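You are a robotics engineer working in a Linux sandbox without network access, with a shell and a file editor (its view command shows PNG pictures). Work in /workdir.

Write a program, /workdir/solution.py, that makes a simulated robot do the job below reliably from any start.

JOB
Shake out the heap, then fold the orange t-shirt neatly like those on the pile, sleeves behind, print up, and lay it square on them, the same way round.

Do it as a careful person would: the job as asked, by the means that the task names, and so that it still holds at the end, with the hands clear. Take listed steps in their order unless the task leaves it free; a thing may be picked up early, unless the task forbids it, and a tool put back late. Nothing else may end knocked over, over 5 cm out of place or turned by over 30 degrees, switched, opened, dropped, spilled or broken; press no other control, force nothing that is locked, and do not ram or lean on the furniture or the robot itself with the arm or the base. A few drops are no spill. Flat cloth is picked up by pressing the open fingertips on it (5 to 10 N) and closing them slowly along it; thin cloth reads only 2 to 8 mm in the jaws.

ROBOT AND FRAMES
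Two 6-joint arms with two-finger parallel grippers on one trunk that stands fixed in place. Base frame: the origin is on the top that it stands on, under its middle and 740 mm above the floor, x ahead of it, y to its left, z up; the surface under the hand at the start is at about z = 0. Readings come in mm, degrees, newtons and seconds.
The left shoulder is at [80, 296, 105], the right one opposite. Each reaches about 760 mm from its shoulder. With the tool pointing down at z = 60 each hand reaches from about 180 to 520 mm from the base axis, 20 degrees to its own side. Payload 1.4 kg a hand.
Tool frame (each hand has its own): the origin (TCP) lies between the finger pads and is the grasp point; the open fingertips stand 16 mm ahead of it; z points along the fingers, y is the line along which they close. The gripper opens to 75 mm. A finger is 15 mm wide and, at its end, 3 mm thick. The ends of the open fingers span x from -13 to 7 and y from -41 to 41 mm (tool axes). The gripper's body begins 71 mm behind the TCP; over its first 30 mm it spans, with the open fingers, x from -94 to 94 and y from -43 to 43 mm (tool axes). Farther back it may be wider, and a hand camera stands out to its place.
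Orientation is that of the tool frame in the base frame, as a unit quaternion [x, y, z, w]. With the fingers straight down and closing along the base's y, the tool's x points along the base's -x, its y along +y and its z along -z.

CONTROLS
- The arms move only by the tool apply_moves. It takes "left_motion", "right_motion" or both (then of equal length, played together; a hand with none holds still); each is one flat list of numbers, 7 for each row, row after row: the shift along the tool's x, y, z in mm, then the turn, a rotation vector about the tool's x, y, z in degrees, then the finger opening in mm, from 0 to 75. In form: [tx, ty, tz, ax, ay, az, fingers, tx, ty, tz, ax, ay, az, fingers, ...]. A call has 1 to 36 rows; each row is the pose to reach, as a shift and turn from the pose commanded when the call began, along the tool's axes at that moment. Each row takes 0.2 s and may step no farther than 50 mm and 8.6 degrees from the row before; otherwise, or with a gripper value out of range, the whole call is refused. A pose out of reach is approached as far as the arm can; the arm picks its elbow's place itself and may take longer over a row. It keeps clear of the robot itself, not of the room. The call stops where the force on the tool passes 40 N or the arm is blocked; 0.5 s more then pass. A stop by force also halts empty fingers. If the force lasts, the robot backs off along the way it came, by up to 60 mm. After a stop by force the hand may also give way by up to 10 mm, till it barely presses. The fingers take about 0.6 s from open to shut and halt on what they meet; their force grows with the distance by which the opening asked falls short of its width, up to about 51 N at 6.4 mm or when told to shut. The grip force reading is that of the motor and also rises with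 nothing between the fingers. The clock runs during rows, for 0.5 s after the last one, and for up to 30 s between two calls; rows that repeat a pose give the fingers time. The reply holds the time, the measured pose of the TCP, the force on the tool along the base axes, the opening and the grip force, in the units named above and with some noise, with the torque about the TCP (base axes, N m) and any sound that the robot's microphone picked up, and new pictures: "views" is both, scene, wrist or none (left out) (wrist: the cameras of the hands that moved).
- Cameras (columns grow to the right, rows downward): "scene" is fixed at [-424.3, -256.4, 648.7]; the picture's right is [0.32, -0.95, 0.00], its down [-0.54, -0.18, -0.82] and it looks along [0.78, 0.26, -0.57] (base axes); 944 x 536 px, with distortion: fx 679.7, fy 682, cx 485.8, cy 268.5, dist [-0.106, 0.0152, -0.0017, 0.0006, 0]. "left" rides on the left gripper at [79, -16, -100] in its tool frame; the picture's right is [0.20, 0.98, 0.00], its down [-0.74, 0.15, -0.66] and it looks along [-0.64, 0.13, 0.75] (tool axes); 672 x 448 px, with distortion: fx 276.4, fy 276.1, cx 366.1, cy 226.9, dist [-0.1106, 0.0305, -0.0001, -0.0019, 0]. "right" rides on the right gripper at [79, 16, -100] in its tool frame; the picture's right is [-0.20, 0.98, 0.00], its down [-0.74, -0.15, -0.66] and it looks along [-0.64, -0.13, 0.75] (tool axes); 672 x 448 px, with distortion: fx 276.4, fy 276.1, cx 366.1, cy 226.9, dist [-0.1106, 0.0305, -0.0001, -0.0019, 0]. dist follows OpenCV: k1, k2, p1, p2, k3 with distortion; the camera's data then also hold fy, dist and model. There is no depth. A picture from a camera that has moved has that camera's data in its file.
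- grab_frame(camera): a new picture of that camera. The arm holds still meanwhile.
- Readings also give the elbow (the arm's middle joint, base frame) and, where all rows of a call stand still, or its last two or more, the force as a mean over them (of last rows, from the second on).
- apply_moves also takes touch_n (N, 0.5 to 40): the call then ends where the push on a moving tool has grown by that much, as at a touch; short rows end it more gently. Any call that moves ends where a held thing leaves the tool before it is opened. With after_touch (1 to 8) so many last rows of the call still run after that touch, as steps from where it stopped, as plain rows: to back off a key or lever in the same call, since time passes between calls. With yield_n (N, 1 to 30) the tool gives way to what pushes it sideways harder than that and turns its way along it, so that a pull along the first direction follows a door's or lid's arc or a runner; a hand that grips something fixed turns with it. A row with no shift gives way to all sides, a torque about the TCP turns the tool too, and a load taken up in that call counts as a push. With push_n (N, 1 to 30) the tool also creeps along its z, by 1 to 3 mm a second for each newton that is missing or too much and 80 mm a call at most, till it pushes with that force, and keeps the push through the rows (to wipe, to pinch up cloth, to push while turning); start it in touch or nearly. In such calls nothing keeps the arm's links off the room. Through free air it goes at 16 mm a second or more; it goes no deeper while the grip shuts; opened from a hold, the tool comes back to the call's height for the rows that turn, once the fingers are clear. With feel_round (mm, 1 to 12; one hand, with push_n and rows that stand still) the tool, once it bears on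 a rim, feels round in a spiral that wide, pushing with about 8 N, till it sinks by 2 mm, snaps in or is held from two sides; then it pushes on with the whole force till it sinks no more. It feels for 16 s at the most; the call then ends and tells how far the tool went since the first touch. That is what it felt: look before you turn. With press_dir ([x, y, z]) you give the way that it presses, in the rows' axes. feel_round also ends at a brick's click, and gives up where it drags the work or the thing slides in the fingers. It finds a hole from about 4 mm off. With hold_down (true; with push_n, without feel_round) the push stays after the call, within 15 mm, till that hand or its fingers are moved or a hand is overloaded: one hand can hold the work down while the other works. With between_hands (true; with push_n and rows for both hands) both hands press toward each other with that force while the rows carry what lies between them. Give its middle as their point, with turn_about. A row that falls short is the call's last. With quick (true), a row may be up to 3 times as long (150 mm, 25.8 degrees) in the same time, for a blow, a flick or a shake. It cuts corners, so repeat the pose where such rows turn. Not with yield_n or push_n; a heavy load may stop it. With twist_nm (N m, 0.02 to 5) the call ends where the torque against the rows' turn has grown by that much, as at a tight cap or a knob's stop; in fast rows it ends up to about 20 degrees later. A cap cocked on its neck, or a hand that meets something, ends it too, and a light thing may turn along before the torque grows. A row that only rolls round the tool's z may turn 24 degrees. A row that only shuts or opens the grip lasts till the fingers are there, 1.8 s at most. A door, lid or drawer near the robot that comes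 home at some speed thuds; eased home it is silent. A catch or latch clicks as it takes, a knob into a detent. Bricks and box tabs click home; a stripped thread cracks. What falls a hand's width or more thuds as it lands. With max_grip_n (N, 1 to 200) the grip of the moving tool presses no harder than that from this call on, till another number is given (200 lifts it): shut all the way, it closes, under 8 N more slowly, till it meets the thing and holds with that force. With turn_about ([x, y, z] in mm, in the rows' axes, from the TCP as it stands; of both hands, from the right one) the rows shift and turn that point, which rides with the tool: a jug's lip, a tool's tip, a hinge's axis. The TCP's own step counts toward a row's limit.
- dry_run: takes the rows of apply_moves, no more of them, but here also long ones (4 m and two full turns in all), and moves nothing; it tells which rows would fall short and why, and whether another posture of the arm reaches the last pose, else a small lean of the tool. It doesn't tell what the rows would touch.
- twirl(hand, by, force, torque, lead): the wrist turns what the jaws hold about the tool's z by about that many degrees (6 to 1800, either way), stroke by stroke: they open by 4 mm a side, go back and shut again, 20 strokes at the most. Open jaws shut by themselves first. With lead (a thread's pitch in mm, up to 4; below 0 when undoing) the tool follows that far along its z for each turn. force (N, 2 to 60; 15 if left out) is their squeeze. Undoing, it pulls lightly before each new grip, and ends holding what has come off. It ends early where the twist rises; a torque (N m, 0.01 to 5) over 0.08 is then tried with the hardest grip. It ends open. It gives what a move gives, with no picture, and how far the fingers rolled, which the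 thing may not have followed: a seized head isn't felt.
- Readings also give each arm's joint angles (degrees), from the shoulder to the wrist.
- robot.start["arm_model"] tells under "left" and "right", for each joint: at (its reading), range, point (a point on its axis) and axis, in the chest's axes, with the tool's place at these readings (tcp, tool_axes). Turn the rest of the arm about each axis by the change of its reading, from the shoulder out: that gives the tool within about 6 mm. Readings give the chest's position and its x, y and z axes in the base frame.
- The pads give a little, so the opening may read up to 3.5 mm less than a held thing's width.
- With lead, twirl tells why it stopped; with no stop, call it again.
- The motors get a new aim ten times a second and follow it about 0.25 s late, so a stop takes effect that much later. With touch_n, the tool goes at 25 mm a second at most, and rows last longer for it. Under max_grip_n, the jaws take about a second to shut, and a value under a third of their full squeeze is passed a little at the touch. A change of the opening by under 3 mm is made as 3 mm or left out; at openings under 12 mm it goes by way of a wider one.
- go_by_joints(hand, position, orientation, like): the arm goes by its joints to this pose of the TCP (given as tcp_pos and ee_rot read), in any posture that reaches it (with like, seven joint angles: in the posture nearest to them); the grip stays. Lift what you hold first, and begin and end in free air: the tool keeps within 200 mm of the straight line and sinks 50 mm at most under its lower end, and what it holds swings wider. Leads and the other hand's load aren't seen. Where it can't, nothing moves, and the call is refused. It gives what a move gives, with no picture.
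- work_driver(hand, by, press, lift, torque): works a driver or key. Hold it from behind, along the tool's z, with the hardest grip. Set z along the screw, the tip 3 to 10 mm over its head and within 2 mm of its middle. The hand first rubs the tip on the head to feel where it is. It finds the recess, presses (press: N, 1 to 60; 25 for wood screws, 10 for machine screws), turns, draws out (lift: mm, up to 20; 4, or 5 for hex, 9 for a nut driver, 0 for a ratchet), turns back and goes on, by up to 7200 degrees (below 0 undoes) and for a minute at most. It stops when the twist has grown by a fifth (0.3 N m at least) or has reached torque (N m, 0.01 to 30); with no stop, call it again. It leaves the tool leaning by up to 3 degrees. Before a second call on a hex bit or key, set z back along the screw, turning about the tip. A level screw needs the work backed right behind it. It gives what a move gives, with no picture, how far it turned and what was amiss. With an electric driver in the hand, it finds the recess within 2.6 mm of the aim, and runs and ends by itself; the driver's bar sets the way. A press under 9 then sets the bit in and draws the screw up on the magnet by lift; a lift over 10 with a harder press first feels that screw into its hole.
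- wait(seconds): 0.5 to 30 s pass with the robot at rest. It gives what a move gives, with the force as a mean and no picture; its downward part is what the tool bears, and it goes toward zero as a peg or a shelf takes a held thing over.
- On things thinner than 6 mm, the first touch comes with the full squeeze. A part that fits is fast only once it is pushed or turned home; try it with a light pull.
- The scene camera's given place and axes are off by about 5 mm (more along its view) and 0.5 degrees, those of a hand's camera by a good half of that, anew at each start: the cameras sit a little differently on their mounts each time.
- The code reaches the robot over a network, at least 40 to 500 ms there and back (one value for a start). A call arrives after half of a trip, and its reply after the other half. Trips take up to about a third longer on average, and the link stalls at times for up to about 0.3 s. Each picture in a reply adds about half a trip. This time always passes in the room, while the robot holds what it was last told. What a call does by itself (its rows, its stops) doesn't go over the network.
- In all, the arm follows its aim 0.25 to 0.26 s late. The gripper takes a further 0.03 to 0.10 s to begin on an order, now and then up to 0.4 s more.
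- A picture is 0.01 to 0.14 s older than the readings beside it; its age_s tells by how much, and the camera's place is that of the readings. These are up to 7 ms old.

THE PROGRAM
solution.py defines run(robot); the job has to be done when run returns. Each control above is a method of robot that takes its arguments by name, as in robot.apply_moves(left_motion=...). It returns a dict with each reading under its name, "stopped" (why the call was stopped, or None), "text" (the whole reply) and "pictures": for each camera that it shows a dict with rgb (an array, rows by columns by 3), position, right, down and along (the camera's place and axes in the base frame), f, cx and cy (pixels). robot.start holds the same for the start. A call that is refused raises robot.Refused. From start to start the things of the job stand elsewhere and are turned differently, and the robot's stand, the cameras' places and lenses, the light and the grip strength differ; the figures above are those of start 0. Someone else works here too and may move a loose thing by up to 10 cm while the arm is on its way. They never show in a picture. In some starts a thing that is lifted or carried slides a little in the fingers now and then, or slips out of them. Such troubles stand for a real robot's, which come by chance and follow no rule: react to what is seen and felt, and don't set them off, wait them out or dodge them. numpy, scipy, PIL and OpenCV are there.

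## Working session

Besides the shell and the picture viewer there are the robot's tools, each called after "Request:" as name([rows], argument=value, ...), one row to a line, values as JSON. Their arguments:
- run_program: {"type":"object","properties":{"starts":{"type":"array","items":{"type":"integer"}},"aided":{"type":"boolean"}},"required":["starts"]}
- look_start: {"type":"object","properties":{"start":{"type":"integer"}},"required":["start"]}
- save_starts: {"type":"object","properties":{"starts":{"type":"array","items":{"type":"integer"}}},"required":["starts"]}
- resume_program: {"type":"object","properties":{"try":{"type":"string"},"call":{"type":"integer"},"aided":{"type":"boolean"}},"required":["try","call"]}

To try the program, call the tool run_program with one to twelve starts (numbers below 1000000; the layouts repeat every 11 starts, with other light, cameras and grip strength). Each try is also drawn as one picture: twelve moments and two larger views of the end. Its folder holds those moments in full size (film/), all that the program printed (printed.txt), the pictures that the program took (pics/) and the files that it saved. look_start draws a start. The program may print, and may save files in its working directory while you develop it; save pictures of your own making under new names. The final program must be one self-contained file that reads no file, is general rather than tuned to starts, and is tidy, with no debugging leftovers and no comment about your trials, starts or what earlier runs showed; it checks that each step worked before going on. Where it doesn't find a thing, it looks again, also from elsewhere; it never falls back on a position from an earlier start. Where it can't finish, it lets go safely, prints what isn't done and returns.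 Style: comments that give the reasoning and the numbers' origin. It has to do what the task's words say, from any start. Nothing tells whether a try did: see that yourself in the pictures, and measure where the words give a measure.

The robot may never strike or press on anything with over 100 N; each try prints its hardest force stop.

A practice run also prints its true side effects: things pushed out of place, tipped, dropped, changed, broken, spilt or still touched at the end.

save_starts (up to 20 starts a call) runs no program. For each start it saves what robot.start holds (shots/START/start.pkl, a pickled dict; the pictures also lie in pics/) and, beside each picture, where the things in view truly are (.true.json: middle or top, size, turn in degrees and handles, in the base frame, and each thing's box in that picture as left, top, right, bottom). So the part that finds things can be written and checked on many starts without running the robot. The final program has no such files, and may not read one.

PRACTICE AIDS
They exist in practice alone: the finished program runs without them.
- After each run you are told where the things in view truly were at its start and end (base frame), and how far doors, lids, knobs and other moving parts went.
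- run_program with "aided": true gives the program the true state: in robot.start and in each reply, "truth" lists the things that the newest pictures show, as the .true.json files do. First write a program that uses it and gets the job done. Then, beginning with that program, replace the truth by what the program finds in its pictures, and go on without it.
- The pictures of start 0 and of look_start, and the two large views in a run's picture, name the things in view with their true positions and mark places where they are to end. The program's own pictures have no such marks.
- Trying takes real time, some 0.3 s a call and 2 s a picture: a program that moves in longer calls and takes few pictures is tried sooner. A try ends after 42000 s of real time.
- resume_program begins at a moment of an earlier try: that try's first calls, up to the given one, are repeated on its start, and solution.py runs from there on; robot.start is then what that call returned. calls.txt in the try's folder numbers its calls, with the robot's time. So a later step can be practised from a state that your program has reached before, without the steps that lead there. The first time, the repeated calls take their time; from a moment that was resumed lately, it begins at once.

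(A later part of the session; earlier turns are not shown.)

```bash
cd /workdir; cat src/b_vision.py src/c_look.py
```

```text
# ---------------------------------------------------------------- pictures

class Picture:
    """A picture with its lens and the camera's best known place."""

    def __init__(self, data, hand=None, q=None):
        self.rgb, self.hand, self.q = data["rgb"], hand, q
        self.matrix = np.array([[data["f"], 0, data["cx"]], [0, data.get("fy", data["f"]), data["cy"]], [0, 0, 1.0]])
        self.dist = np.array(data.get("dist", np.zeros(5)), float)
        self.place = np.array(data["position"], float)
        self.axes = np.stack([data["right"], data["down"], data["along"]], 1).astype(float)
        self.free, self.wood = None, None

    def project(self, points):
        d = (np.asarray(points, float) - self.place) @ self.axes
        x, y = (d[..., i] / np.maximum(d[..., 2], 1.0) for i in (0, 1))
        k1, k2, p1, p2, k3 = self.dist
        r2 = x * x + y * y
        k = 1 + r2 * (k1 + r2 * (k2 + r2 * k3))
        uv = np.stack([x * k + 2 * p1 * x * y + p2 * (r2 + 2 * x * x), y * k + p1 * (r2 + 2 * y * y) + 2 * p2 * x * y], -1)
        uv = uv * self.matrix.diagonal()[:2] + self.matrix[:2, 2]
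        return np.where(((d[..., 2] > 1) & (r2 < 3.5))[..., None], uv, -1000.0).astype(np.float32)

    def sample(self, image, points, outside=0):
        uv = self.project(points)
        return cv2.remap(image, uv[..., 0], uv[..., 1], cv2.INTER_LINEAR, borderValue=(outside,) * 4)

    def logs(self):
        return np.log(cv2.GaussianBlur(self.rgb.astype(np.float32), (0, 0), 0.7) + 4)


class Grid:
    """A map of part of the table: rows run against x and columns against y."""

    def __init__(self, x, y, cell):
        self.cell, self.corner = cell, np.array([x[1], y[1]], float)
        self.xy = np.stack(np.meshgrid(np.arange(x[1], x[0], -cell), np.arange(y[1], y[0], -cell), indexing="ij"), -1)

    def at(self, z):
        return np.dstack([self.xy, np.full(self.xy.shape[:2], float(z))])

    def to_xy(self, row_col):
        return self.corner - self.cell * np.asarray(row_col, float)

    def to_cell(self, xy):
        return (self.corner - np.asarray(xy, float)) / self.cell

    def read(self, image, xy):
        cells = self.to_cell(xy)
        return ndimage.map_coordinates(np.asarray(image, np.float32), [cells[..., 0], cells[..., 1]], order=1, mode="nearest")


def blur(image, sigma, weight=None):
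    if weight is None:
        return cv2.GaussianBlur(np.asarray(image, np.float32), (0, 0), sigma)
    return blur(image * weight, sigma) / (blur(weight, sigma) + 1e-4)


def disc(radius):
    return cv2.getStructuringElement(cv2.MORPH_ELLIPSE, (2 * int(radius) + 1,) * 2)


def morph(mask, operation, radius):
    return cv2.morphologyEx(mask.astype(np.uint8), operation, disc(radius)) > 0


def chroma(logs):
    """log(R/G) and log(G/B): shade drops out, and a colour cast only shifts them."""
    return logs[..., :2] - logs[..., 1:]


# The open gripper as the left hand's camera sees it, in focal lengths from the picture's centre.
# The right camera sees its mirror image.
OWN_GRIPPER = np.array([[-0.28, -0.21], [-0.88, 0.27], [-0.70, 0.58], [-0.52, 0.85], [0.52, 0.85], [0.77, 0.54],
                        [0.50, 0.11], [0.28, -0.11], [0.22, 0.41], [0.05, 0.41], [0.0, 0.48], [-0.42, 0.47]])


def unhidden(picture, balls):
    """Which pixels are not covered by the camera's own gripper or by the given balls."""
    free = np.ones(picture.rgb.shape[:2], np.uint8)
    if picture.hand:
        outline = OWN_GRIPPER * [SIDE[picture.hand], 1] * picture.matrix[0, 0] + picture.matrix[:2, 2]
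        cv2.fillPoly(free, [outline.astype(np.int32)], 0)
        free = cv2.erode(free, disc(8))
    for ball in balls:
        sight = unit(ball[:3] - picture.place)
        across = unit(np.cross(sight, [0.3, 0.2, 1.0]))
        ring = np.array([direction(a) for a in range(0, 360, 30)]) @ [across, np.cross(sight, across)]
        uv = picture.project(ball[:3] + 1.1 * ball[3] * ring)
        if (uv[:, 0] > -999).sum() > 2:
            cv2.fillConvexPoly(free, cv2.convexHull(uv[uv[:, 0] > -999].astype(np.int32)), 0)
    free[:2], free[-2:], free[:, :2], free[:, -2:] = 0, 0, 0, 0
    return cv2.erode(free, disc(4))


def wood_colour(pictures):
    """The chroma of the bare table in one camera's pictures: the commonest one where the table should be."""
    points = Grid((100, 420), (-420, 420), 5.0).at(0)
    colours = np.vstack([p.sample(chroma(p.logs()), points)[(p.sample(p.free, points) > 0) & (p.sample(p.rgb[..., 0], points) < 250)]
                         for p in pictures])
    counts, a, b = np.histogram2d(*colours.T, bins=75, range=[[-0.4, 1.1]] * 2)
    i, j = np.unravel_index(blur(counts, 1.2).argmax(), counts.shape)
    return np.array([a[i], b[j]], np.float32) + 0.01


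def bare_wood(picture, grid):
    """Log brightness of the table from above, and where bare wood is seen."""
    points = grid.at(0)
    logs = picture.sample(picture.logs(), points)
    off = np.abs(blur(chroma(logs), 1.5) - picture.wood)
    bare = (picture.sample(picture.free, points) > 0) & (off[..., 0] < 0.08) & (off[..., 1] < 0.11)
    return logs.mean(-1), bare & (logs[..., 0] < np.log(252))


# ---------------------------------------------------------------- calibration

def grain(picture, grid):
    """The wood's grain and marks from above, evened out in contrast so that shadows drop out."""
    shade, bare = bare_wood(picture, grid)
    steep = picture.place[2] / np.linalg.norm(grid.at(0) - picture.place, axis=-1) > 0.42
    bare = morph(morph(bare & steep, cv2.MORPH_CLOSE, 1), cv2.MORPH_ERODE, 2).astype(np.float32)
    detail = blur(shade, 1.0, bare) - blur(shade, 3.5, bare)
    return bare * detail / np.sqrt(blur(detail ** 2, 8, bare) + 1e-5), cv2.blur(bare, (49, 49))


def match_grain(first, second, grid, search, tolerance):
    """Pairs of table points that show the same patch of grain in two pictures."""
    (a, a_share), (b, b_share), half = first, second, 24
    b = cv2.copyMakeBorder(b, *[search] * 4, cv2.BORDER_CONSTANT)
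    pairs = []
    for i in range(half, a.shape[0] - half, half):
        for j in range(half, a.shape[1] - half, half):
            if a_share[i, j] < 0.7 or b_share[i, j] < 0.6:
                continue
            fit = cv2.matchTemplate(b[i - half:i + half + 1 + 2 * search, j - half:j + half + 1 + 2 * search],
                                    a[i - half:i + half + 1, j - half:j + half + 1], cv2.TM_CCORR_NORMED)
            _, top, _, (x, y) = cv2.minMaxLoc(fit)
            if top > 0.4 and 0 < x < 2 * search and 0 < y < 2 * search:
                dy, dx = ((q - p) / (2 * (2 * top - p - q) + 1e-9)
                          for p, q in ((fit[y - 1, x], fit[y + 1, x]), (fit[y, x - 1], fit[y, x + 1])))
                pairs.append(grid.to_xy([[i, j], [i + y + dy - search, j + x + dx - search]]))
    if len(pairs) < 6:
        return np.zeros((0, 2, 2))
    pairs = np.array(pairs)
    _, agree = cv2.estimateAffine2D(pairs[:, 0].copy(), pairs[:, 1].copy(), ransacReprojThreshold=tolerance)
    return pairs[agree.ravel() > 0] if agree is not None and agree.sum() >= 6 else pairs[:0]


def camera_slopes(arm, q):
    """How a hand camera's turn (degrees) and place (mm) follow the arm's 15 unknown errors."""
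    turns, shifts = arm.links(np.array([q, arm.zero]))
    axes = (turns @ arm.axes[..., None])[..., 0]
    points = (turns @ arm.points[..., None])[..., 0] + shifts
    tcp, tool_axes, _ = arm.read_pose(np.array([q, arm.zero]))
    # The errors are taken about the start posture, where the TCP is right to a few millimetres.
    home = np.radians(np.cross(axes[1], tcp[1] - points[1])).T
    swing = np.radians(np.cross(axes[0], arm.lens(tcp[0], tool_axes[0])[0] - points[0])).T
    none = np.zeros((3, 3))
    return np.block([[axes[0].T, none, tool_axes[0], none], [swing - home, np.eye(3), none, tool_axes[0]]]), home


def calibrate(pictures, arms):
    """Finds the arms' and cameras' errors that make all pictures agree about the table's grain.

    The hands stand 2 to 6 degrees from their readings, which is centimetres on the table. Nearly
    all of it acts as fixed offsets of the wrist's joints. Returns the number of matched patches."""
    n, grid = len(pictures), Grid((-50, 450), (-640, 640), 1.5)
    spread = np.r_[0.4, 0.4, 0.5, 2.0, 2.0, 2.5, [2.5] * 3, [0.3] * 3, [2.2] * 3]
    slopes, own = np.zeros((n, 6, 2, 15)), np.tile([0.5] * 3 + [6.0] * 3, (n, 1))      # scene camera, as stated
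    for i, p in enumerate(pictures):
        if p.hand:
            slopes[i, :, HANDS.index(p.hand)] = camera_slopes(arms[p.hand], p.q)[0]
            own[i] = [0.25] * 3 + [1.0] * 3            # play in the joints, different in each picture
    slopes, prior = slopes.reshape(6 * n, 30), np.tile(spread, 2) ** 2
    stiffness = np.linalg.inv(slopes * prior @ slopes.T + np.diag(own.ravel() ** 2))
    places, axes = np.array([p.place for p in pictures]), np.array([p.axes for p in pictures])
    errors, count = np.zeros((n, 6)), 0

    def on_table(errors, which, rays):
        origin, ray = (places + errors[:, 3:])[which], ((turn(errors[:, :3]) @ axes)[which] @ rays[..., None])[..., 0]
        return origin[:, :2] - ray[:, :2] * (origin[:, 2] / ray[:, 2])[:, None]

    for search, scale in ((30, 6.0), (8, 1.5)):          # coarse, then fine: cells to search, mm to tolerate
        grains = [grain(p, grid) for p in pictures]
        found = [(i, j, match_grain(grains[i], grains[j], grid, search, 2 * scale)) for i in range(n) for j in range(i)]
        which = np.concatenate([np.tile([i, j], (len(m), 1)) for i, j, m in found])
        spots, count = np.concatenate([m for _, _, m in found]), len(which)
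        if count == 0:
            break
        sight = np.dstack([spots, np.zeros((count, 2))]) - np.array([p.place for p in pictures])[which]
        rays = (sight[:, :, None] @ np.array([p.axes for p in pictures])[which])[:, :, 0]
        for _ in range(8):
            hits = [on_table(errors, which[:, s], rays[:, s]) for s in (0, 1)]
            miss, slope = hits[0] - hits[1], np.zeros((count, 2, n, 6))
            for k, nudge in enumerate(0.01 * np.eye(6)):
                for s, sign in ((0, 100), (1, -100)):
                    slope[np.arange(count), :, which[:, s], k] = sign * (on_table(errors + nudge, which[:, s], rays[:, s]) - hits[s])
            # Neighbouring patches overlap and err together, so each counts as if good to 3 mm only.
            weight = np.repeat(1 / (1 + (miss ** 2).sum(1) / scale ** 2) / 9, 2)
            slope = slope.reshape(2 * count, 6 * n)
            errors -= np.linalg.solve(slope.T * weight @ slope + stiffness,
                                      slope.T @ (weight * miss.ravel()) + stiffness @ errors.ravel()).reshape(n, 6)
        for p, place, frame, error in zip(pictures, places, axes, errors):
            p.place, p.axes = place + error[3:], turn(error[:3]) @ frame
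    for h, found in zip(HANDS, (prior * (slopes.T @ stiffness @ errors.ravel())).reshape(2, 15)):
        arm = arms[h]
        arm.shift = found[6:9] - camera_slopes(arm, arm.zero)[1] @ found[:6]
        arm.offset, arm.mount_turn, arm.mount_shift = found[:6], found[9:12], found[12:]
    return count


# ---------------------------------------------------------------- the shirt from above

TABLE = Grid((-40, 470), (-480, 480), 2.0)

# The shirt's top edge from shoulder to shoulder, measured on it lying flat: mm along and across.
YOKE = np.array([[np.interp(abs(b), [0, 30, 50, 58, 115], [-15, -11, 0, -8, -38]), b] for b in range(-105, 106, 7)])


def biggest(mask):
    labels, count = ndimage.label(mask)
    return labels == 1 + np.bincount(labels.ravel())[1:].argmax() if count else mask


def left_of(u):
    """The direction a quarter turn to the left."""
    return np.asarray(u)[..., ::-1] * [-1.0, 1.0]


def redness(picture, points):
    """About 0 on wood and 1 on the orange cloth; NaN where the picture can't tell."""
    logs = picture.sample(picture.logs(), points)
    tint = blur(chroma(logs), 0.7) - picture.wood
    # The cloth exceeds the wood by 0.35 in log(R/G) and 0.22 in log(G/B); clipped red leaves the second.
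    score = np.where(logs[..., 0] < np.log(246), tint[..., 0] / 0.35, np.maximum(tint[..., 0] / 0.35, tint[..., 1] / 0.22))
    grey = (tint.sum(-1) < -0.22) & ~morph(tint.sum(-1) < -0.6, cv2.MORPH_DILATE, 3)        # the robot, or a wall
    grey = morph(morph(grey, cv2.MORPH_OPEN, 2), cv2.MORPH_DILATE, 1)
    return np.where((picture.sample(picture.free, points) > 0) & ~grey, score, np.nan)


def blueness(picture, points):
    """Over 0.5 on the pile's top, which exceeds the wood by 0.75 in log(B/R); the robot and the walls reach 0.5."""
    logs = picture.sample(picture.logs(), points)
    excess = (picture.wood - blur(chroma(logs), 0.7)).sum(-1) + 0.15 * (logs[..., 2] > np.log(250))
    return np.where(picture.sample(picture.free, points) > 0, excess - 0.08, np.nan)


class Sight:
    """A shirt's outline, put together from several pictures, as if it all lay at the height z."""

    def __init__(self, pictures, room, z=3.0, grid=TABLE, colour=redness):
        self.grid, self.pictures, self.z = grid, pictures, z
        x, y = grid.xy[..., 0], grid.xy[..., 1]
        # Raised cloth hides table behind it, so a spot is cloth only if no camera sees wood there.
        scores = np.array([colour(p, grid.at(z)) for p in pictures])
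        score = np.fmin.reduce(scores)
        nearest = ndimage.distance_transform_edt(np.isnan(score), return_distances=False, return_indices=True)
        on_table = (x < room.far + 5) & (y < room.left + 15) & (y > room.right - 15)
        cloth = morph((score[tuple(nearest)] > 0.5) & on_table, cv2.MORPH_OPEN, 1)
        self.mask = ndimage.binary_fill_holes(biggest(morph(cloth, cv2.MORPH_CLOSE, 2)))
        self.area = self.mask.sum() * grid.cell ** 2
        if self.area < 4000:
            raise Trouble("the %s is not to be seen on the table" % ("orange shirt" if colour is redness else "pile"))
        self.centre = grid.xy[self.mask].mean(0)
        contour = max(cv2.findContours(self.mask.astype(np.uint8), cv2.RETR_EXTERNAL, cv2.CHAIN_APPROX_NONE)[0], key=len)
        self.outline = grid.to_xy(contour[:, 0, ::-1])
        # Seen only from more than 45 degrees aside, a raised edge seems as far out of its place as it is high.
        steep = [np.linalg.norm(self.outline - p.place[:2], axis=1) < p.place[2] - z for p in pictures]
        self.unseen = self.outline[~(np.isfinite(scores[:, contour[:, 0, 1], contour[:, 0, 0]]) & steep).any(0)]
        self.depth = grid.cell * (ndimage.distance_transform_edt(self.mask) - ndimage.distance_transform_edt(~self.mask))

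    def inward(self, point, radius=35.0):
        """The way into the cloth from a point on its outline."""
        near = self.mask & (np.linalg.norm(self.grid.xy - point, axis=-1) < radius)
        return unit(self.grid.xy[near].mean(0) - point) if near.any() else unit(self.centre - point)

    def farthest(self, way):
        return self.outline[(self.outline @ way).argmax()]

    def fill(self, points):
        """The share of cloth within 30 mm: a half on a straight edge, a quarter at a square corner."""
        patch = disc(30 / self.grid.cell).astype(np.float32)
        return self.grid.read(cv2.filter2D(self.mask.astype(np.float32), -1, patch / patch.sum()), np.asarray(points))

    def corner(self, merit):
        """The point of the outline with the best merit (mm); a square corner gets 25 mm more than an edge."""
        return self.outline[(merit - 100 * self.fill(self.outline)).argmax()]

    def ends(self):
        """The two points of the outline that lie farthest apart, the one to the left first."""
        some = self.outline[::2]
        i, j = np.unravel_index(np.linalg.norm(some[:, None] - some, axis=-1).argmax(), (len(some),) * 2)
        return (some[i], some[j]) if some[i][1] > some[j][1] else (some[j], some[i])

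    def border(self, start, way):
        """Where the cloth ends for good, going from this point in this direction."""
        ray = start + np.arange(0, 400.0)[:, None] * way
        on = np.flatnonzero(self.grid.read(self.depth, ray) > 0)
        if not len(on):
            raise Trouble("the cloth is not where it should be")
        return ray[on[-1]]

    def misfit(self, points):
        """The mean distance of rows of points from the outline; no point counts for more than 12 mm."""
        return np.minimum(np.abs(self.grid.read(self.depth, points)), 12).mean(-1)

    def yoke(self, toward, shape=YOKE):
        """The middle between the collar's tips, the way that the collar points, and the misfit."""
        best = np.array([*self.farthest(toward), heading(toward)])
        for reach_mm, reach_deg in ((84, 20), (8, 4)):
            poses = best + np.array(list(itertools.product(*[np.linspace(-r, r, n) for r, n in (
                (reach_mm, 29), (reach_mm, 29), (reach_deg, 9))])))
            along = direction(poses[:, 2]).T[:, None]
            misfit = self.misfit(poses[:, None, :2] + shape[:, :1] * along + shape[:, 1:] * left_of(along))
            best = poses[misfit.argmin()]
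        return best[:2], direction(best[2]), misfit.min()

    def hem(self):
        """The best straight end with two square corners: its middle, outward way, width and misfit."""
        best = (None, None, 0.0, 12.0)
        for u in direction(np.arange(0, 360, 2)).T:
            a, b = self.outline @ u, self.outline @ left_of(u)
            edge = np.median(a[a > a.max() - 16])
            flanks = b[(a < edge - 25) & (a > edge - 70)]
            if len(flanks) and 190 < np.ptp(flanks) < 305:
                low, high = np.median(flanks[flanks < flanks.min() + 16]), np.median(flanks[flanks > flanks.max() - 16])
                shape = [(edge, t) for t in np.linspace(low + 20, high - 20, 14)]
                shape += [(edge - t, side) for t in (22, 36, 50, 64) for side in (low, high)]
                misfit = self.misfit(np.array(shape) @ [u, left_of(u)])
                if misfit < best[3]:
                    best = (edge * u + (low + high) / 2 * left_of(u), u, high - low, misfit)
        return best

    def emblem(self):
        """The middle and the area of the print, which is about three times as bright in blue as the cloth."""
        points, pale = self.grid.at(self.z), []
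        for p in self.pictures:
            blue, seen = p.sample(p.logs()[..., 2], points), self.mask & (p.sample(p.free, points) > 0)
            if seen.sum() > 500:
                pale.append(np.where(seen, blue - np.median(blue[seen]) > 0.62, np.nan))
        seen = np.isfinite(pale)
        share = np.nansum(pale, 0) / np.maximum(seen.sum(0), 1)
        blob = ndimage.binary_fill_holes(biggest(morph((share > 0.4) & (self.depth > 6), cv2.MORPH_OPEN, 2)))
        return (self.grid.xy[blob].mean(0) if blob.any() else None), blob.sum() * self.grid.cell ** 2


class Box:
    """The smallest rectangle round a folded shirt; `up` is that side's way which is nearest to the given one."""

    def __init__(self, sight, up=None):
        xy = sight.grid.xy[sight.mask]

        def bounds(u):
            return np.percentile(xy @ np.array([u, left_of(u)]).T, [1, 99], axis=0)

        ways = direction((0 if up is None else heading(up)) + np.arange(-45, 45, 1.0)).T
        self.up = min(ways, key=lambda u: np.prod(np.ptp(bounds(u), axis=0)))
        if up is None:
            # The shoulders slope, so the outline stays farthest from the corners at the collar's end.
            ways = direction(heading(self.up) + np.arange(0, 360, 90)).T
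            self.up = min(ways, key=lambda u: sum(sight.grid.read(sight.depth, np.array(
                [[bounds(u)[1, 0], b] for b in bounds(u)[:, 1]]) @ [u, left_of(u)])))
        low, high = bounds(self.up)
        self.centre, self.size = (low + high) / 2 @ [self.up, left_of(self.up)], (high - low) / 0.98 + 3
        self.fill = sight.area / np.prod(self.size)

    def corners(self):
        return self.centre + np.array([[-1, -1], [-1, 1], [1, 1], [1, -1]]) * self.size / 2 @ [self.up, left_of(self.up)]


def table_ends(pictures, grid, axis):
    """The coordinates along this axis at which most pictures show a straight edge, or none shows wood.

    Colour alone won't do, since wooden furniture may stand next to the table."""
    points, steps, foreign, seen = grid.at(0), 0, 0, 10
    for p in pictures:
        logs = p.sample(p.logs(), points)
        pile = morph(morph(blueness(p, points) > 0.6, cv2.MORPH_OPEN, 5), cv2.MORPH_DILATE, 8)
        clear = (p.sample(p.free, points) > 0) & ~pile
        clear = np.roll(clear, 2, axis) & np.roll(clear, -2, axis)
        step = np.abs(np.roll(logs, 2, axis) - np.roll(logs, -2, axis)).max(-1) > 0.12
        steps, seen = steps + (clear & step).sum(1 - axis), seen + clear.sum(1 - axis)
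        foreign = foreign + (clear & ~bare_wood(p, grid)[1] & (logs[..., 0] < np.log(250))).sum(1 - axis)
    return grid.xy[..., axis].mean(1 - axis)[(steps > 0.66 * seen) | (foreign > 0.85 * seen) | (seen < 25)]


def measure_room(pictures, room):
    """Sets the room's bounds at the table's first edges beyond the arms; an edge is felt 4 mm before its middle."""
    x = table_ends(pictures, Grid((300, 600), (-400, 400), 3.0), 0)
    room.far = x[x > 340].min(initial=600) + 4
    y = table_ends(pictures, Grid((130, room.far - 12), (-900, 900), 3.0), 1)
    room.left, room.right = y[y > 380].min(initial=900) + 4, y[y < -380].max(initial=-900) - 4
```

```bash
cd /workdir; cat src/d_hands.py
```

```text
# ---------------------------------------------------------------- handling cloth

# Joint postures; the arms mirror each other, so one list does for both.
SURVEY = np.array([7.0, -20, 97, 83, 46, 102])      # camera 440 mm over the table's middle, looking down
PARKED = np.array([-2.0, -30, 100, 82, 90, 0])      # out of the other arm's way
LIFTED = np.array([-2.0, -35, 70, 70, 90, 0])       # and out of its view, should it have to look across
LOOKOUTS = np.array([[22.0, -8, 92, 84, 90, -60], [-5, -14, 102, 64, 90, 50]])      # the wrist rolled either way

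SCOOP_TILT = 40.0       # as flat as the hand can lie before its body meets the table


class Hands(Mover):
    """Looks at cloth, pinches it, and carries it."""

    def __init__(self, robot):
        super().__init__(robot)
        self.wood = {}              # the table's colour, by camera
        self.eyes = HANDS           # the hands whose cameras are of use
        self.lead = "right"         # the hand on the side where the table is longer, and the pile can wait

    def settle_in(self):
        """Looks over the table from several postures, to learn its colour, its ends and the arms' errors."""
        pictures = [self.picture(camera, data) for camera, data in self.robot.start["pictures"].items()]
        for q in (*LOOKOUTS, SURVEY):
            self.go(dict.fromkeys(HANDS, q), {"hold": HANDS, "rows": 2})
            pictures += [self.picture(h) for h in HANDS]
        pictures.append(self.picture("scene"))
        for camera in (*HANDS, "scene"):
            own = [p for p in pictures if (p.hand or "scene") == camera]
            self.wood[camera] = wood_colour(own)
            for p in own:
                p.wood = self.wood[camera]
        glare = {h: np.mean([(p.rgb[..., 0] > 250)[p.free > 0].mean() for p in pictures if p.hand == h]) for h in HANDS}
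        self.eyes = [h for h in HANDS if glare[h] < max(0.55, min(glare.values()) + 0.01)]
        if calibrate(pictures, self.arms) < 50:
            raise Trouble("the cameras show too little of the table to guide the hands")
        measure_room(pictures, self.room)
        self.lead = "left" if self.room.left > -self.room.right else "right"
        log('calib', self.room.far, self.room.left, self.room.right, glare, self.eyes); save_state(self, pictures)  #D
        return [p for p in pictures if p.hand in (*self.eyes, None)]

    def picture(self, camera, data=None):
        data = data or self.grab(camera)
        hand = camera if camera in HANDS else None
        p = Picture(data, hand, self.joints(hand) if hand else None)
        if hand:
            tcp, axes, _ = self.arms[hand].true_pose(p.q)
            p.place, p.axes = self.arms[hand].lens(tcp[0], axes[0])
        balls = [self.arms[h].balls(self.joints(h))[:9 if h == hand else None] for h in HANDS]
        p.free, p.wood = unhidden(p, np.vstack(balls + [self.room.fixed[:4]])), self.wood.get(camera)
        return p

    def grab(self, camera):
        reply = self.robot.grab_frame(camera=camera)
        self.reply = {**self.reply, **reply}
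        return reply["pictures"][camera]

    def go(self, *steps, **options):
        """A move that is to run to its end.

        Where the robot won't follow, the rest is planned more cautiously, and at last as a single step."""
        why = self.move(*steps, **options)
        for self.room.caution, direct in ((8.0, False), (20.0, True)):
            if why == "out of reach":
                self.anchor()
                rest = [{key: value for step in self.unplayed for key, value in step.items()}] if direct else self.unplayed
                why = self.move(*rest, **options)
        self.room.caution = 0.0
        if why:
            raise Trouble("a move was cut short: " + why)

    def press(self, *steps):
        """A gentle move against the table. A brief jolt may stop it there; it is then taken up once more."""
        if self.move(*steps):
            self.anchor()
            self.go(*self.unplayed)

    def natural(self, h, xy, z, yaw=None):
        """An easy pose at this place: leaning away from the arm's base the more the higher it is.

        With `yaw` the hand rolls, as far as it can, to close square to that heading."""
        outward = heading(np.asarray(xy) - self.arms[h].base)
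        roll = 0.0 if yaw is None else np.clip(outward - yaw, -108, 108)
        return xyz(xy, z), tool(outward, np.interp(z, [80, 380, 540], [0, 50, 85])) @ turn([0, 0, roll])

    def yaw(self, h):
        """The hand's heading, square to its closing line, counted on from the arm's own without a wrap."""
        arm = self.arms[h]
        outward = heading(arm.tip()[:2] - arm.base)
        return outward + wrap(heading(arm.orientation()[:, 1]) - 90 - outward)

    def travel(self, goal, grip):
        """Takes empty hands to these postures: together, or one after the other where that keeps them apart."""
        def crowding(steps):
            q, worst = {h: self.arms[h].q for h in HANDS}, 0.0
            for step in steps:
                path = {h: np.linspace(q[h], step.get(h, q[h]), 12) for h in HANDS}
                read = {h: self.arms[h].read_pose(path[h])[2] for h in HANDS}
                worst += sum(self.arms[h].crowding(path[h], self.arms[h].true_pose(path[h])[2], read[h], read[OTHER[h]]).max(1).sum()
                             for h in HANDS)
                q = {**q, **step}
            return worst + 20 * len(steps)

        orders = [[goal]] + [[{h: goal[h]}, goal] for h in goal] + [[{OTHER[h]: PARKED}, {h: goal[h]}, goal] for h in goal]
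        self.go(*[{**step, "grip": grip} for step in min(orders, key=crowding)])

    def look_at(self, target, height=340.0, offset=(0, 0)):
        """A picture of the target from about so high over it, and so far to the side."""
        h = max(self.eyes, key=lambda h: SIDE[h] * target[1])
        arm = self.arms[h]
        lens_at = arm.lens_at + arm.mount_shift
        ray = turn(arm.mount_turn) @ arm.lens_axes @ unit([0, -0.42, 1.0])      # clear of the hand's own fingers

        def task(tcp, axes):
            place = tcp + axes @ lens_at
            return np.hstack([300 * (axes @ ray - unit(target - place)), (place - target - xyz(offset, height)) * [0.3, 0.3, 0.5]])

        outward = heading(target[:2] - arm.base)
        idle = LIFTED if SIDE[h] * target[1] < -150 else PARKED
        found = [self.solve({h: task}, {h: np.array([-SIDE[h] * outward, -20, 100, 80, 90, roll]), OTHER[h]: idle})
                 for roll in (-90, 0, 90)]
        self.travel(min(found, key=lambda f: f[1])[0], OPEN)
        self.robot.wait(seconds=0.5)
        return self.picture(h)

    def survey(self, z=3.0):
        """The shirt as both hands see it from above, with further looks at what is hidden from there."""
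        self.travel(dict.fromkeys(HANDS, SURVEY), OPEN)
        self.robot.wait(seconds=0.5)
        pictures = [self.picture(h) for h in self.eyes]
        if len(pictures) == 1:
            pictures.append(self.look_at(xyz((260, -80 * SIDE[self.eyes[0]]), 0), 400))
        for _ in range(2):
            sight = Sight(pictures, self.room, z)
            hidden = sight.unseen[sight.unseen[:, 0] > 90]          # nearer than that, no hand can pinch anyway
            if len(hidden) < 8:
                break
            spot = hidden[np.linalg.norm(hidden - sight.centre, axis=1).argmin()]
            pictures.append(self.look_at(xyz(spot, 0)))
        self.anchor()
        return Sight(pictures, self.room, z)

    def inspect(self, spot, z, colour):
        """A close look from above, from more sides where a part of the outline is hidden."""
        pictures = []
        for offset in ((45, 20), (-50, -20), (0, 60)):
            pictures.append(self.look_at(xyz(spot, z), 340, offset))
            grid = Grid((spot[0] - 260, spot[0] + 260), (spot[1] - 260, spot[1] + 260), 2.0)
            sight = Sight(pictures, self.room, z, grid, colour)
            if len(pictures) > 1 and len(sight.unseen) < 25 and np.linalg.norm(sight.centre - spot) < 70:
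                break
            spot = sight.centre
        self.anchor()
        return sight

    def search(self, guess, z, colour):
        """Yields close looks at what has this colour: first at the guessed place, then all along the table."""
        places = [np.array([230.0, y]) for y in np.linspace(self.room.right + 190, self.room.left - 190, 4)]
        for spot in [guess] + sorted(places, key=lambda place: abs(place[1] - guess[1])):
            try:
                yield self.inspect(spot, z, colour)
            except Trouble:
                self.anchor()

    def find_shirt(self):
        try:
            return self.survey()
        except Trouble:
            self.anchor()
        for sight in self.search(np.array([230.0, 560 * SIDE[self.lead]]), 10, redness):
            return sight
        raise Trouble("the orange shirt is not to be seen on the table")

    def pinch_postures(self, grasps, turning=0.0):
        """The best postures for {hand: (spot, heading along which it closes)}, and their cost.

        Of a hand's two ways round, that one is preferred which leaves room for `turning` afterwards."""
        choices, parked = [], dict.fromkeys(HANDS, PARKED)
        for h, (spot, closing) in grasps.items():
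            yaw = heading(spot - self.arms[h].base)
            # Each hand is first placed alone, leaning away from the other, so that they meet from their own sides.
            away = unit(spot - np.mean([s for s, _ in grasps.values()], 0))
            lean = turn(15 * np.cross([0, 0, 1], xyz(away, 0)))
            choices.append([(h, reach(xyz(spot, 0), tool(yaw + roll), (1.5, 0.2, 0.4)),
                             self.solve({h: reach(xyz(spot, 0), lean @ tool(yaw + roll))},
                                        {**parked, h: np.array([-SIDE[h] * yaw, 5, 115, 50, 90, np.clip(SIDE[h] * roll, -110, 110)])})[0][h],
                             0.01 * (yaw + roll + turning + 35 * SIDE[h]) ** 2)
                            for roll in wrap(closing + np.array([90, 270]) - yaw) if abs(roll) < 130])
        found = []
        for choice in itertools.product(*choices):
            q, cost = self.solve({h: task for h, task, _, _ in choice}, {**parked, **{h: seed for h, _, seed, _ in choice}})
            found.append((cost + sum(twist for _, _, _, twist in choice), q, cost))
        return min(found, key=lambda f: f[0])[1:]

    def plan(self, path):
        """The worst cost and the postures along a path of {hand: (tip, axes, firmness)}, with each hand either way round."""
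        options, parked = [], dict.fromkeys(HANDS, PARKED)
        for h, (tip, axes, _) in path[0].items():
            outward, own = heading(tip[:2] - self.arms[h].base), []
            # Each hand is first placed alone, leaning away from the other, so that they meet from their own sides.
            away = unit(xyz(tip - path[0].get(OTHER[h], path[0][h])[0], 0))
            lean = turn(30 * np.cross([0, 0, 1], away))
            for flip in (turn([0, 0, 0]), turn([0, 0, 180])):
                roll = wrap(heading((axes @ flip)[:, 1]) - 90 - outward)
                if abs(roll) < 140:
                    seed = np.array([-SIDE[h] * outward, 5, 115, 50, 90, np.clip(SIDE[h] * roll, -110, 110)])
                    own.append((h, flip, self.solve({h: reach(tip, lean @ axes @ flip)}, {**parked, h: seed})[0][h]))
            options.append(own)
        found = []
        for choice in itertools.product(*options):
            tasks = [{h: reach(step[h][0], step[h][1] @ flip, step[h][2]) for h, flip, _ in choice} for step in path]
            solved = [self.solve(tasks[0], {**parked, **{h: seed for h, _, seed in choice}})]
            for task in tasks[1:]:
                solved.append(self.solve(task, solved[-1][0]))
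            # Hands this close together have many poor ways of wedging, so each posture is also tried from the next.
            for k in reversed(range(len(path) - 1)):
                solved[k] = min(solved[k], self.solve(tasks[k], solved[k + 1][0]), key=lambda f: f[1])
            found.append((max(cost for _, cost in solved), [q for q, _ in solved]))
            log('  plan', [round(cost) for _, cost in solved])  #D
        return min(found, key=lambda f: f[0], default=(np.inf, None))

    def approach(self, hands, q, z, grip):
        """Brings the empty hands to the height z over these postures; two hands come in from farther apart."""
        above = self.postures({h: self.raised(h, z, q[h]) for h in hands}, q)
        tips = {h: self.arms[h].tip(above[h]) for h in hands}
        apart = {h: 45 * unit(tips[h] - tips.get(OTHER[h], tips[h])) + [0, 0, 25] for h in hands}
        self.travel(self.postures({h: (tips[h] + apart[h], self.arms[h].orientation(above[h])) for h in hands}, above), grip)
        self.go({**{h: above[h] for h in hands}, "straight": True})

    def follow(self, hands, postures, pace):
        self.go(*[{**{h: q[h] for h in hands}, "straight": True} for q in postures], pace=pace)

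    def raised(self, h, z, q=None):
        """The hand's pose with its fingertips at another height."""
        arm = self.arms[h]
        return xyz(arm.tip(q), z), arm.orientation(q)

    def shut(self, hands, poses, opening):
        """Closes the jaws in a second, while the hands follow poses(share closed, extra depth)."""
        # Rows that only shut the grip wait for the fingers, so the push is varied a little from row to row.
        # Cloth that slips along a closing finger is reported as lost, which ends the call: then go on closing.
        for _ in range(4):
            done = 1 - max(self.arms[h].grip for h in hands) / opening
            shares = [share for share in (0.17, 0.34, 0.51, 0.68, 1.0) if share > done + 0.05 or share == 1]
            rows = [{**poses(share, 2.5 * (k % 2)), "grip": opening * (1 - share)} for k, share in enumerate(shares, 1)]
            if not self.move(poses(done, 0), *rows, {**poses(1, 0), "rows": 2}):
                return
        raise Trouble("the fingers could not close on the cloth")

    def pinch(self, grasps, opening=40.0, hover=60.0, turning=0.0, floor=0.0):
        """Presses the open fingertips on the cloth with 7 N (the arm gives 1 mm a newton) and closes them."""
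        q, cost = self.pinch_postures(grasps, turning)
        if cost > 900:
            raise Trouble("the hands can't get at the cloth there")
        self.travel(self.postures({h: self.raised(h, floor + hover, q[h]) for h in grasps}, q), opening)
        self.press({**{h: self.raised(h, floor + 14, q[h]) for h in grasps}, "pace": 0.6},
                   {**{h: self.raised(h, floor - 4, q[h]) for h in grasps}, "rows": 2})
        level = {h: self.arms[h].tip(self.joints(h))[2] for h in grasps}
        log('level', level)  #D
        self.shut(grasps, lambda share, more: {h: self.raised(h, level[h] - 7 - more, q[h]) for h in grasps}, opening)
        if not all(self.holds(h) for h in grasps):
            self.release(list(grasps))
            raise Missed("a pinch took no cloth")

    def scoop(self, edges, onward, bite, opening, floor=0.0):
        """Takes folded edges {hand: (spot, way in)}: the lower finger slides under and the upper one comes down.

        Returns the postures for `onward`, the path that is to follow."""
        def pose(h, axes, depth, z, gap):
            across = axes[:, 1] * np.sign(axes[2, 1])             # from the lower finger to the upper one
            return xyz(edges[h][0] + depth * edges[h][1], z) + (gap / 2 + 2) * across, axes

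        cost, postures = self.plan([{h: (*pose(h, tilted(-inward, SCOOP_TILT), depth, floor, gap), (1.0, 0.5, 0.6)) for h, (_, inward) in edges.items()}
                                    for depth, gap in ((-14, opening), (bite, 0))] + onward)
        if cost > 900:
            raise Trouble("the hands can't get at the folded shirt")
        hands, axes = list(edges), {h: self.arms[h].orientation(postures[0][h]) for h in edges}

        def poses(depth, z, gap):
            return {h: pose(h, axes[h], depth, z[h] if isinstance(z, dict) else z, gap) for h in hands}

        self.approach(hands, postures[0], floor + 85, opening)
        self.press({**poses(-14, floor + 12, opening), "pace": 0.6}, {**poses(-14, floor - 3, opening), "rows": 2})
        level = {h: self.arms[h].tip(self.joints(h))[2] - pose(h, axes[h], 0, 0, opening)[0][2] for h in hands}
        log('level', level)  #D
        self.press({**poses(bite - 6, {h: level[h] - 4 for h in hands}, opening), "rows": 4})
        self.shut(hands, lambda share, more: poses(bite - 6 * (1 - share), {h: level[h] - 3 - more for h in hands}, opening * (1 - share)), opening)
        if not all(self.holds(h, 3.0) for h in hands):         # four layers and more read over 3.5 mm
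            self.withdraw(hands, 45.0)
            raise Missed("the fingers did not get round all layers")
        return postures[2:]

    def withdraw(self, hands, opening=26.0):
        """Lets go of a scooped edge: the fingers come out along themselves, and only then rise."""
        poses = {h: (self.arms[h].tip(), self.arms[h].orientation()) for h in hands}
        self.go(*[{**{h: (tip - back * xyz(unit(axes[:2, 2]), 0) + [0, 0, rise], axes) for h, (tip, axes) in poses.items()},
                   "grip": opening, "rows": 3} for back, rise in ((0, 7), (38, 16), (48, 90))])

    def holds(self, h, least=0.7):
        """Empty jaws read 0, and one doubled layer reads 2 mm."""
        return self.reply[h + "_opening"] > least

    def check_hold(self, hands):
        for h in hands:
            if not self.holds(h):
                raise Trouble("the %s hand holds no cloth" % h)

    def release(self, hands, opening=30.0, away=(0, 0), height=70.0):
        tips = {h: self.arms[h].tip() for h in hands}
        self.go({**{h: self.raised(h, tips[h][2] + 7) for h in hands}, "grip": opening, "rows": 3},
                {**{h: (xyz(tips[h][:2] + away, tips[h][2] + height), self.arms[h].orientation()) for h in hands}, "pace": 0.7})

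    def shake(self, hands, times=2, drop=100.0):
        top = {h: self.arms[h].q for h in hands}
        low = self.postures({h: self.raised(h, self.arms[h].tip()[2] - drop) for h in hands},
                            {h: self.arms[h].q for h in HANDS})
        self.go(*[{h: low[h] for h in hands}, top] * times, {**top, "rows": 2}, quick=True)

    def hoist(self, h, goal):
        """Lifts the shirt till it hangs free over the goal. The hand goes round its base, and rises early on a long way."""
        arm = self.arms[h]
        *here, z = arm.tip()
        ways = np.array([here, goal]) - arm.base
        polar, steps = np.array([[np.linalg.norm(way), heading(way)] for way in ways]), []
        for share in np.linspace(0, 1, 5):
            radius, bearing = (1 - share) * polar[0] + share * polar[1]
            spot = np.minimum(arm.base + radius * direction(bearing), [self.room.far - 70, np.inf])
            risen = share * max(1.0, np.linalg.norm(ways[1] - ways[0]) / 300)
            steps.append({h: self.natural(h, spot, max(z, np.interp(risen, [0, 0.5, 1], [130, 350, 510])))})
        self.go(*steps)
        self.check_hold([h])

    def trail(self, h, x=255.0):
        """Lets the shirt hang from one hand, shakes it, and trails it out along the table."""
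        self.hoist(h, (x, 0))
        self.shake([h])
        self.check_hold([h])
        self.go(*[{h: self.natural(h, (x, SIDE[h] * y), z)} for y, z in ((-170, 410), (30, 170), (215, 20))])
        self.check_hold([h])
        self.release([h])


class Line:
    """The stretch of cloth between the two hands; they turn with it, so that it isn't twisted."""

    def __init__(self, hands):
        self.hands = hands
        left, right = (hands.arms[h].tip()[:2] for h in HANDS)
        self.centre, self.span = (left + right) / 2, np.linalg.norm(left - right)
        self.heading = 90 + wrap(heading(left - right) - 90)
        self.skew = {h: hands.yaw(h) - self.heading for h in HANDS}

    def at(self, centre, z, along=90.0, span=None):
        half = (span or self.span) / 2 * direction(along)
        return {h: self.hands.natural(h, np.asarray(centre) + SIDE[h] * half, z, along + self.skew[h]) for h in HANDS}

    def hang(self, x, z, longest):
        """Lifts the line, turns it parallel to the wall, and draws it taut."""
        hands, goal = self.hands, np.array([x, 0.0])
        self.span = min(self.span, longest) - 20
        hands.go({h: hands.raised(h, 45) for h in HANDS},
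                 self.at(0.7 * self.centre + 0.3 * goal, 0.55 * z, 0.7 * self.heading + 27), self.at(goal, z))
        hands.check_hold(HANDS)
        hands.move(self.at(goal, z, span=longest), touch_n=4.0)
        self.span = np.linalg.norm(np.subtract(*[hands.arms[h].tip(hands.joints(h)) for h in HANDS])) - 4
        hands.go(self.at(goal, z))
        hands.check_hold(HANDS)

    def lay(self, path, y=0.0, fling=False):
        """Takes the line through these points (x, z and maybe a heading) and lets go.

        It pauses for the swing at the first. Or it flings: 0.4 s to the first, which swings the cloth's end out
        ahead, and 0.4 s to the second, which sets that end down a quarter of a swing later."""
        steps = [self.at((x, y), *rest) for x, *rest in path]
        if fling:
            self.hands.go(*[{**step, "rows": 2} for step in steps[:2]], *[{**step, "pace": 0.7 / 3} for step in steps[2:]], quick=True)
        else:
            self.hands.go(steps[0], {**steps[0], "rows": 2}, *steps[1:], pace=0.7)
        self.hands.check_hold(HANDS)
        self.hands.release(HANDS)
```

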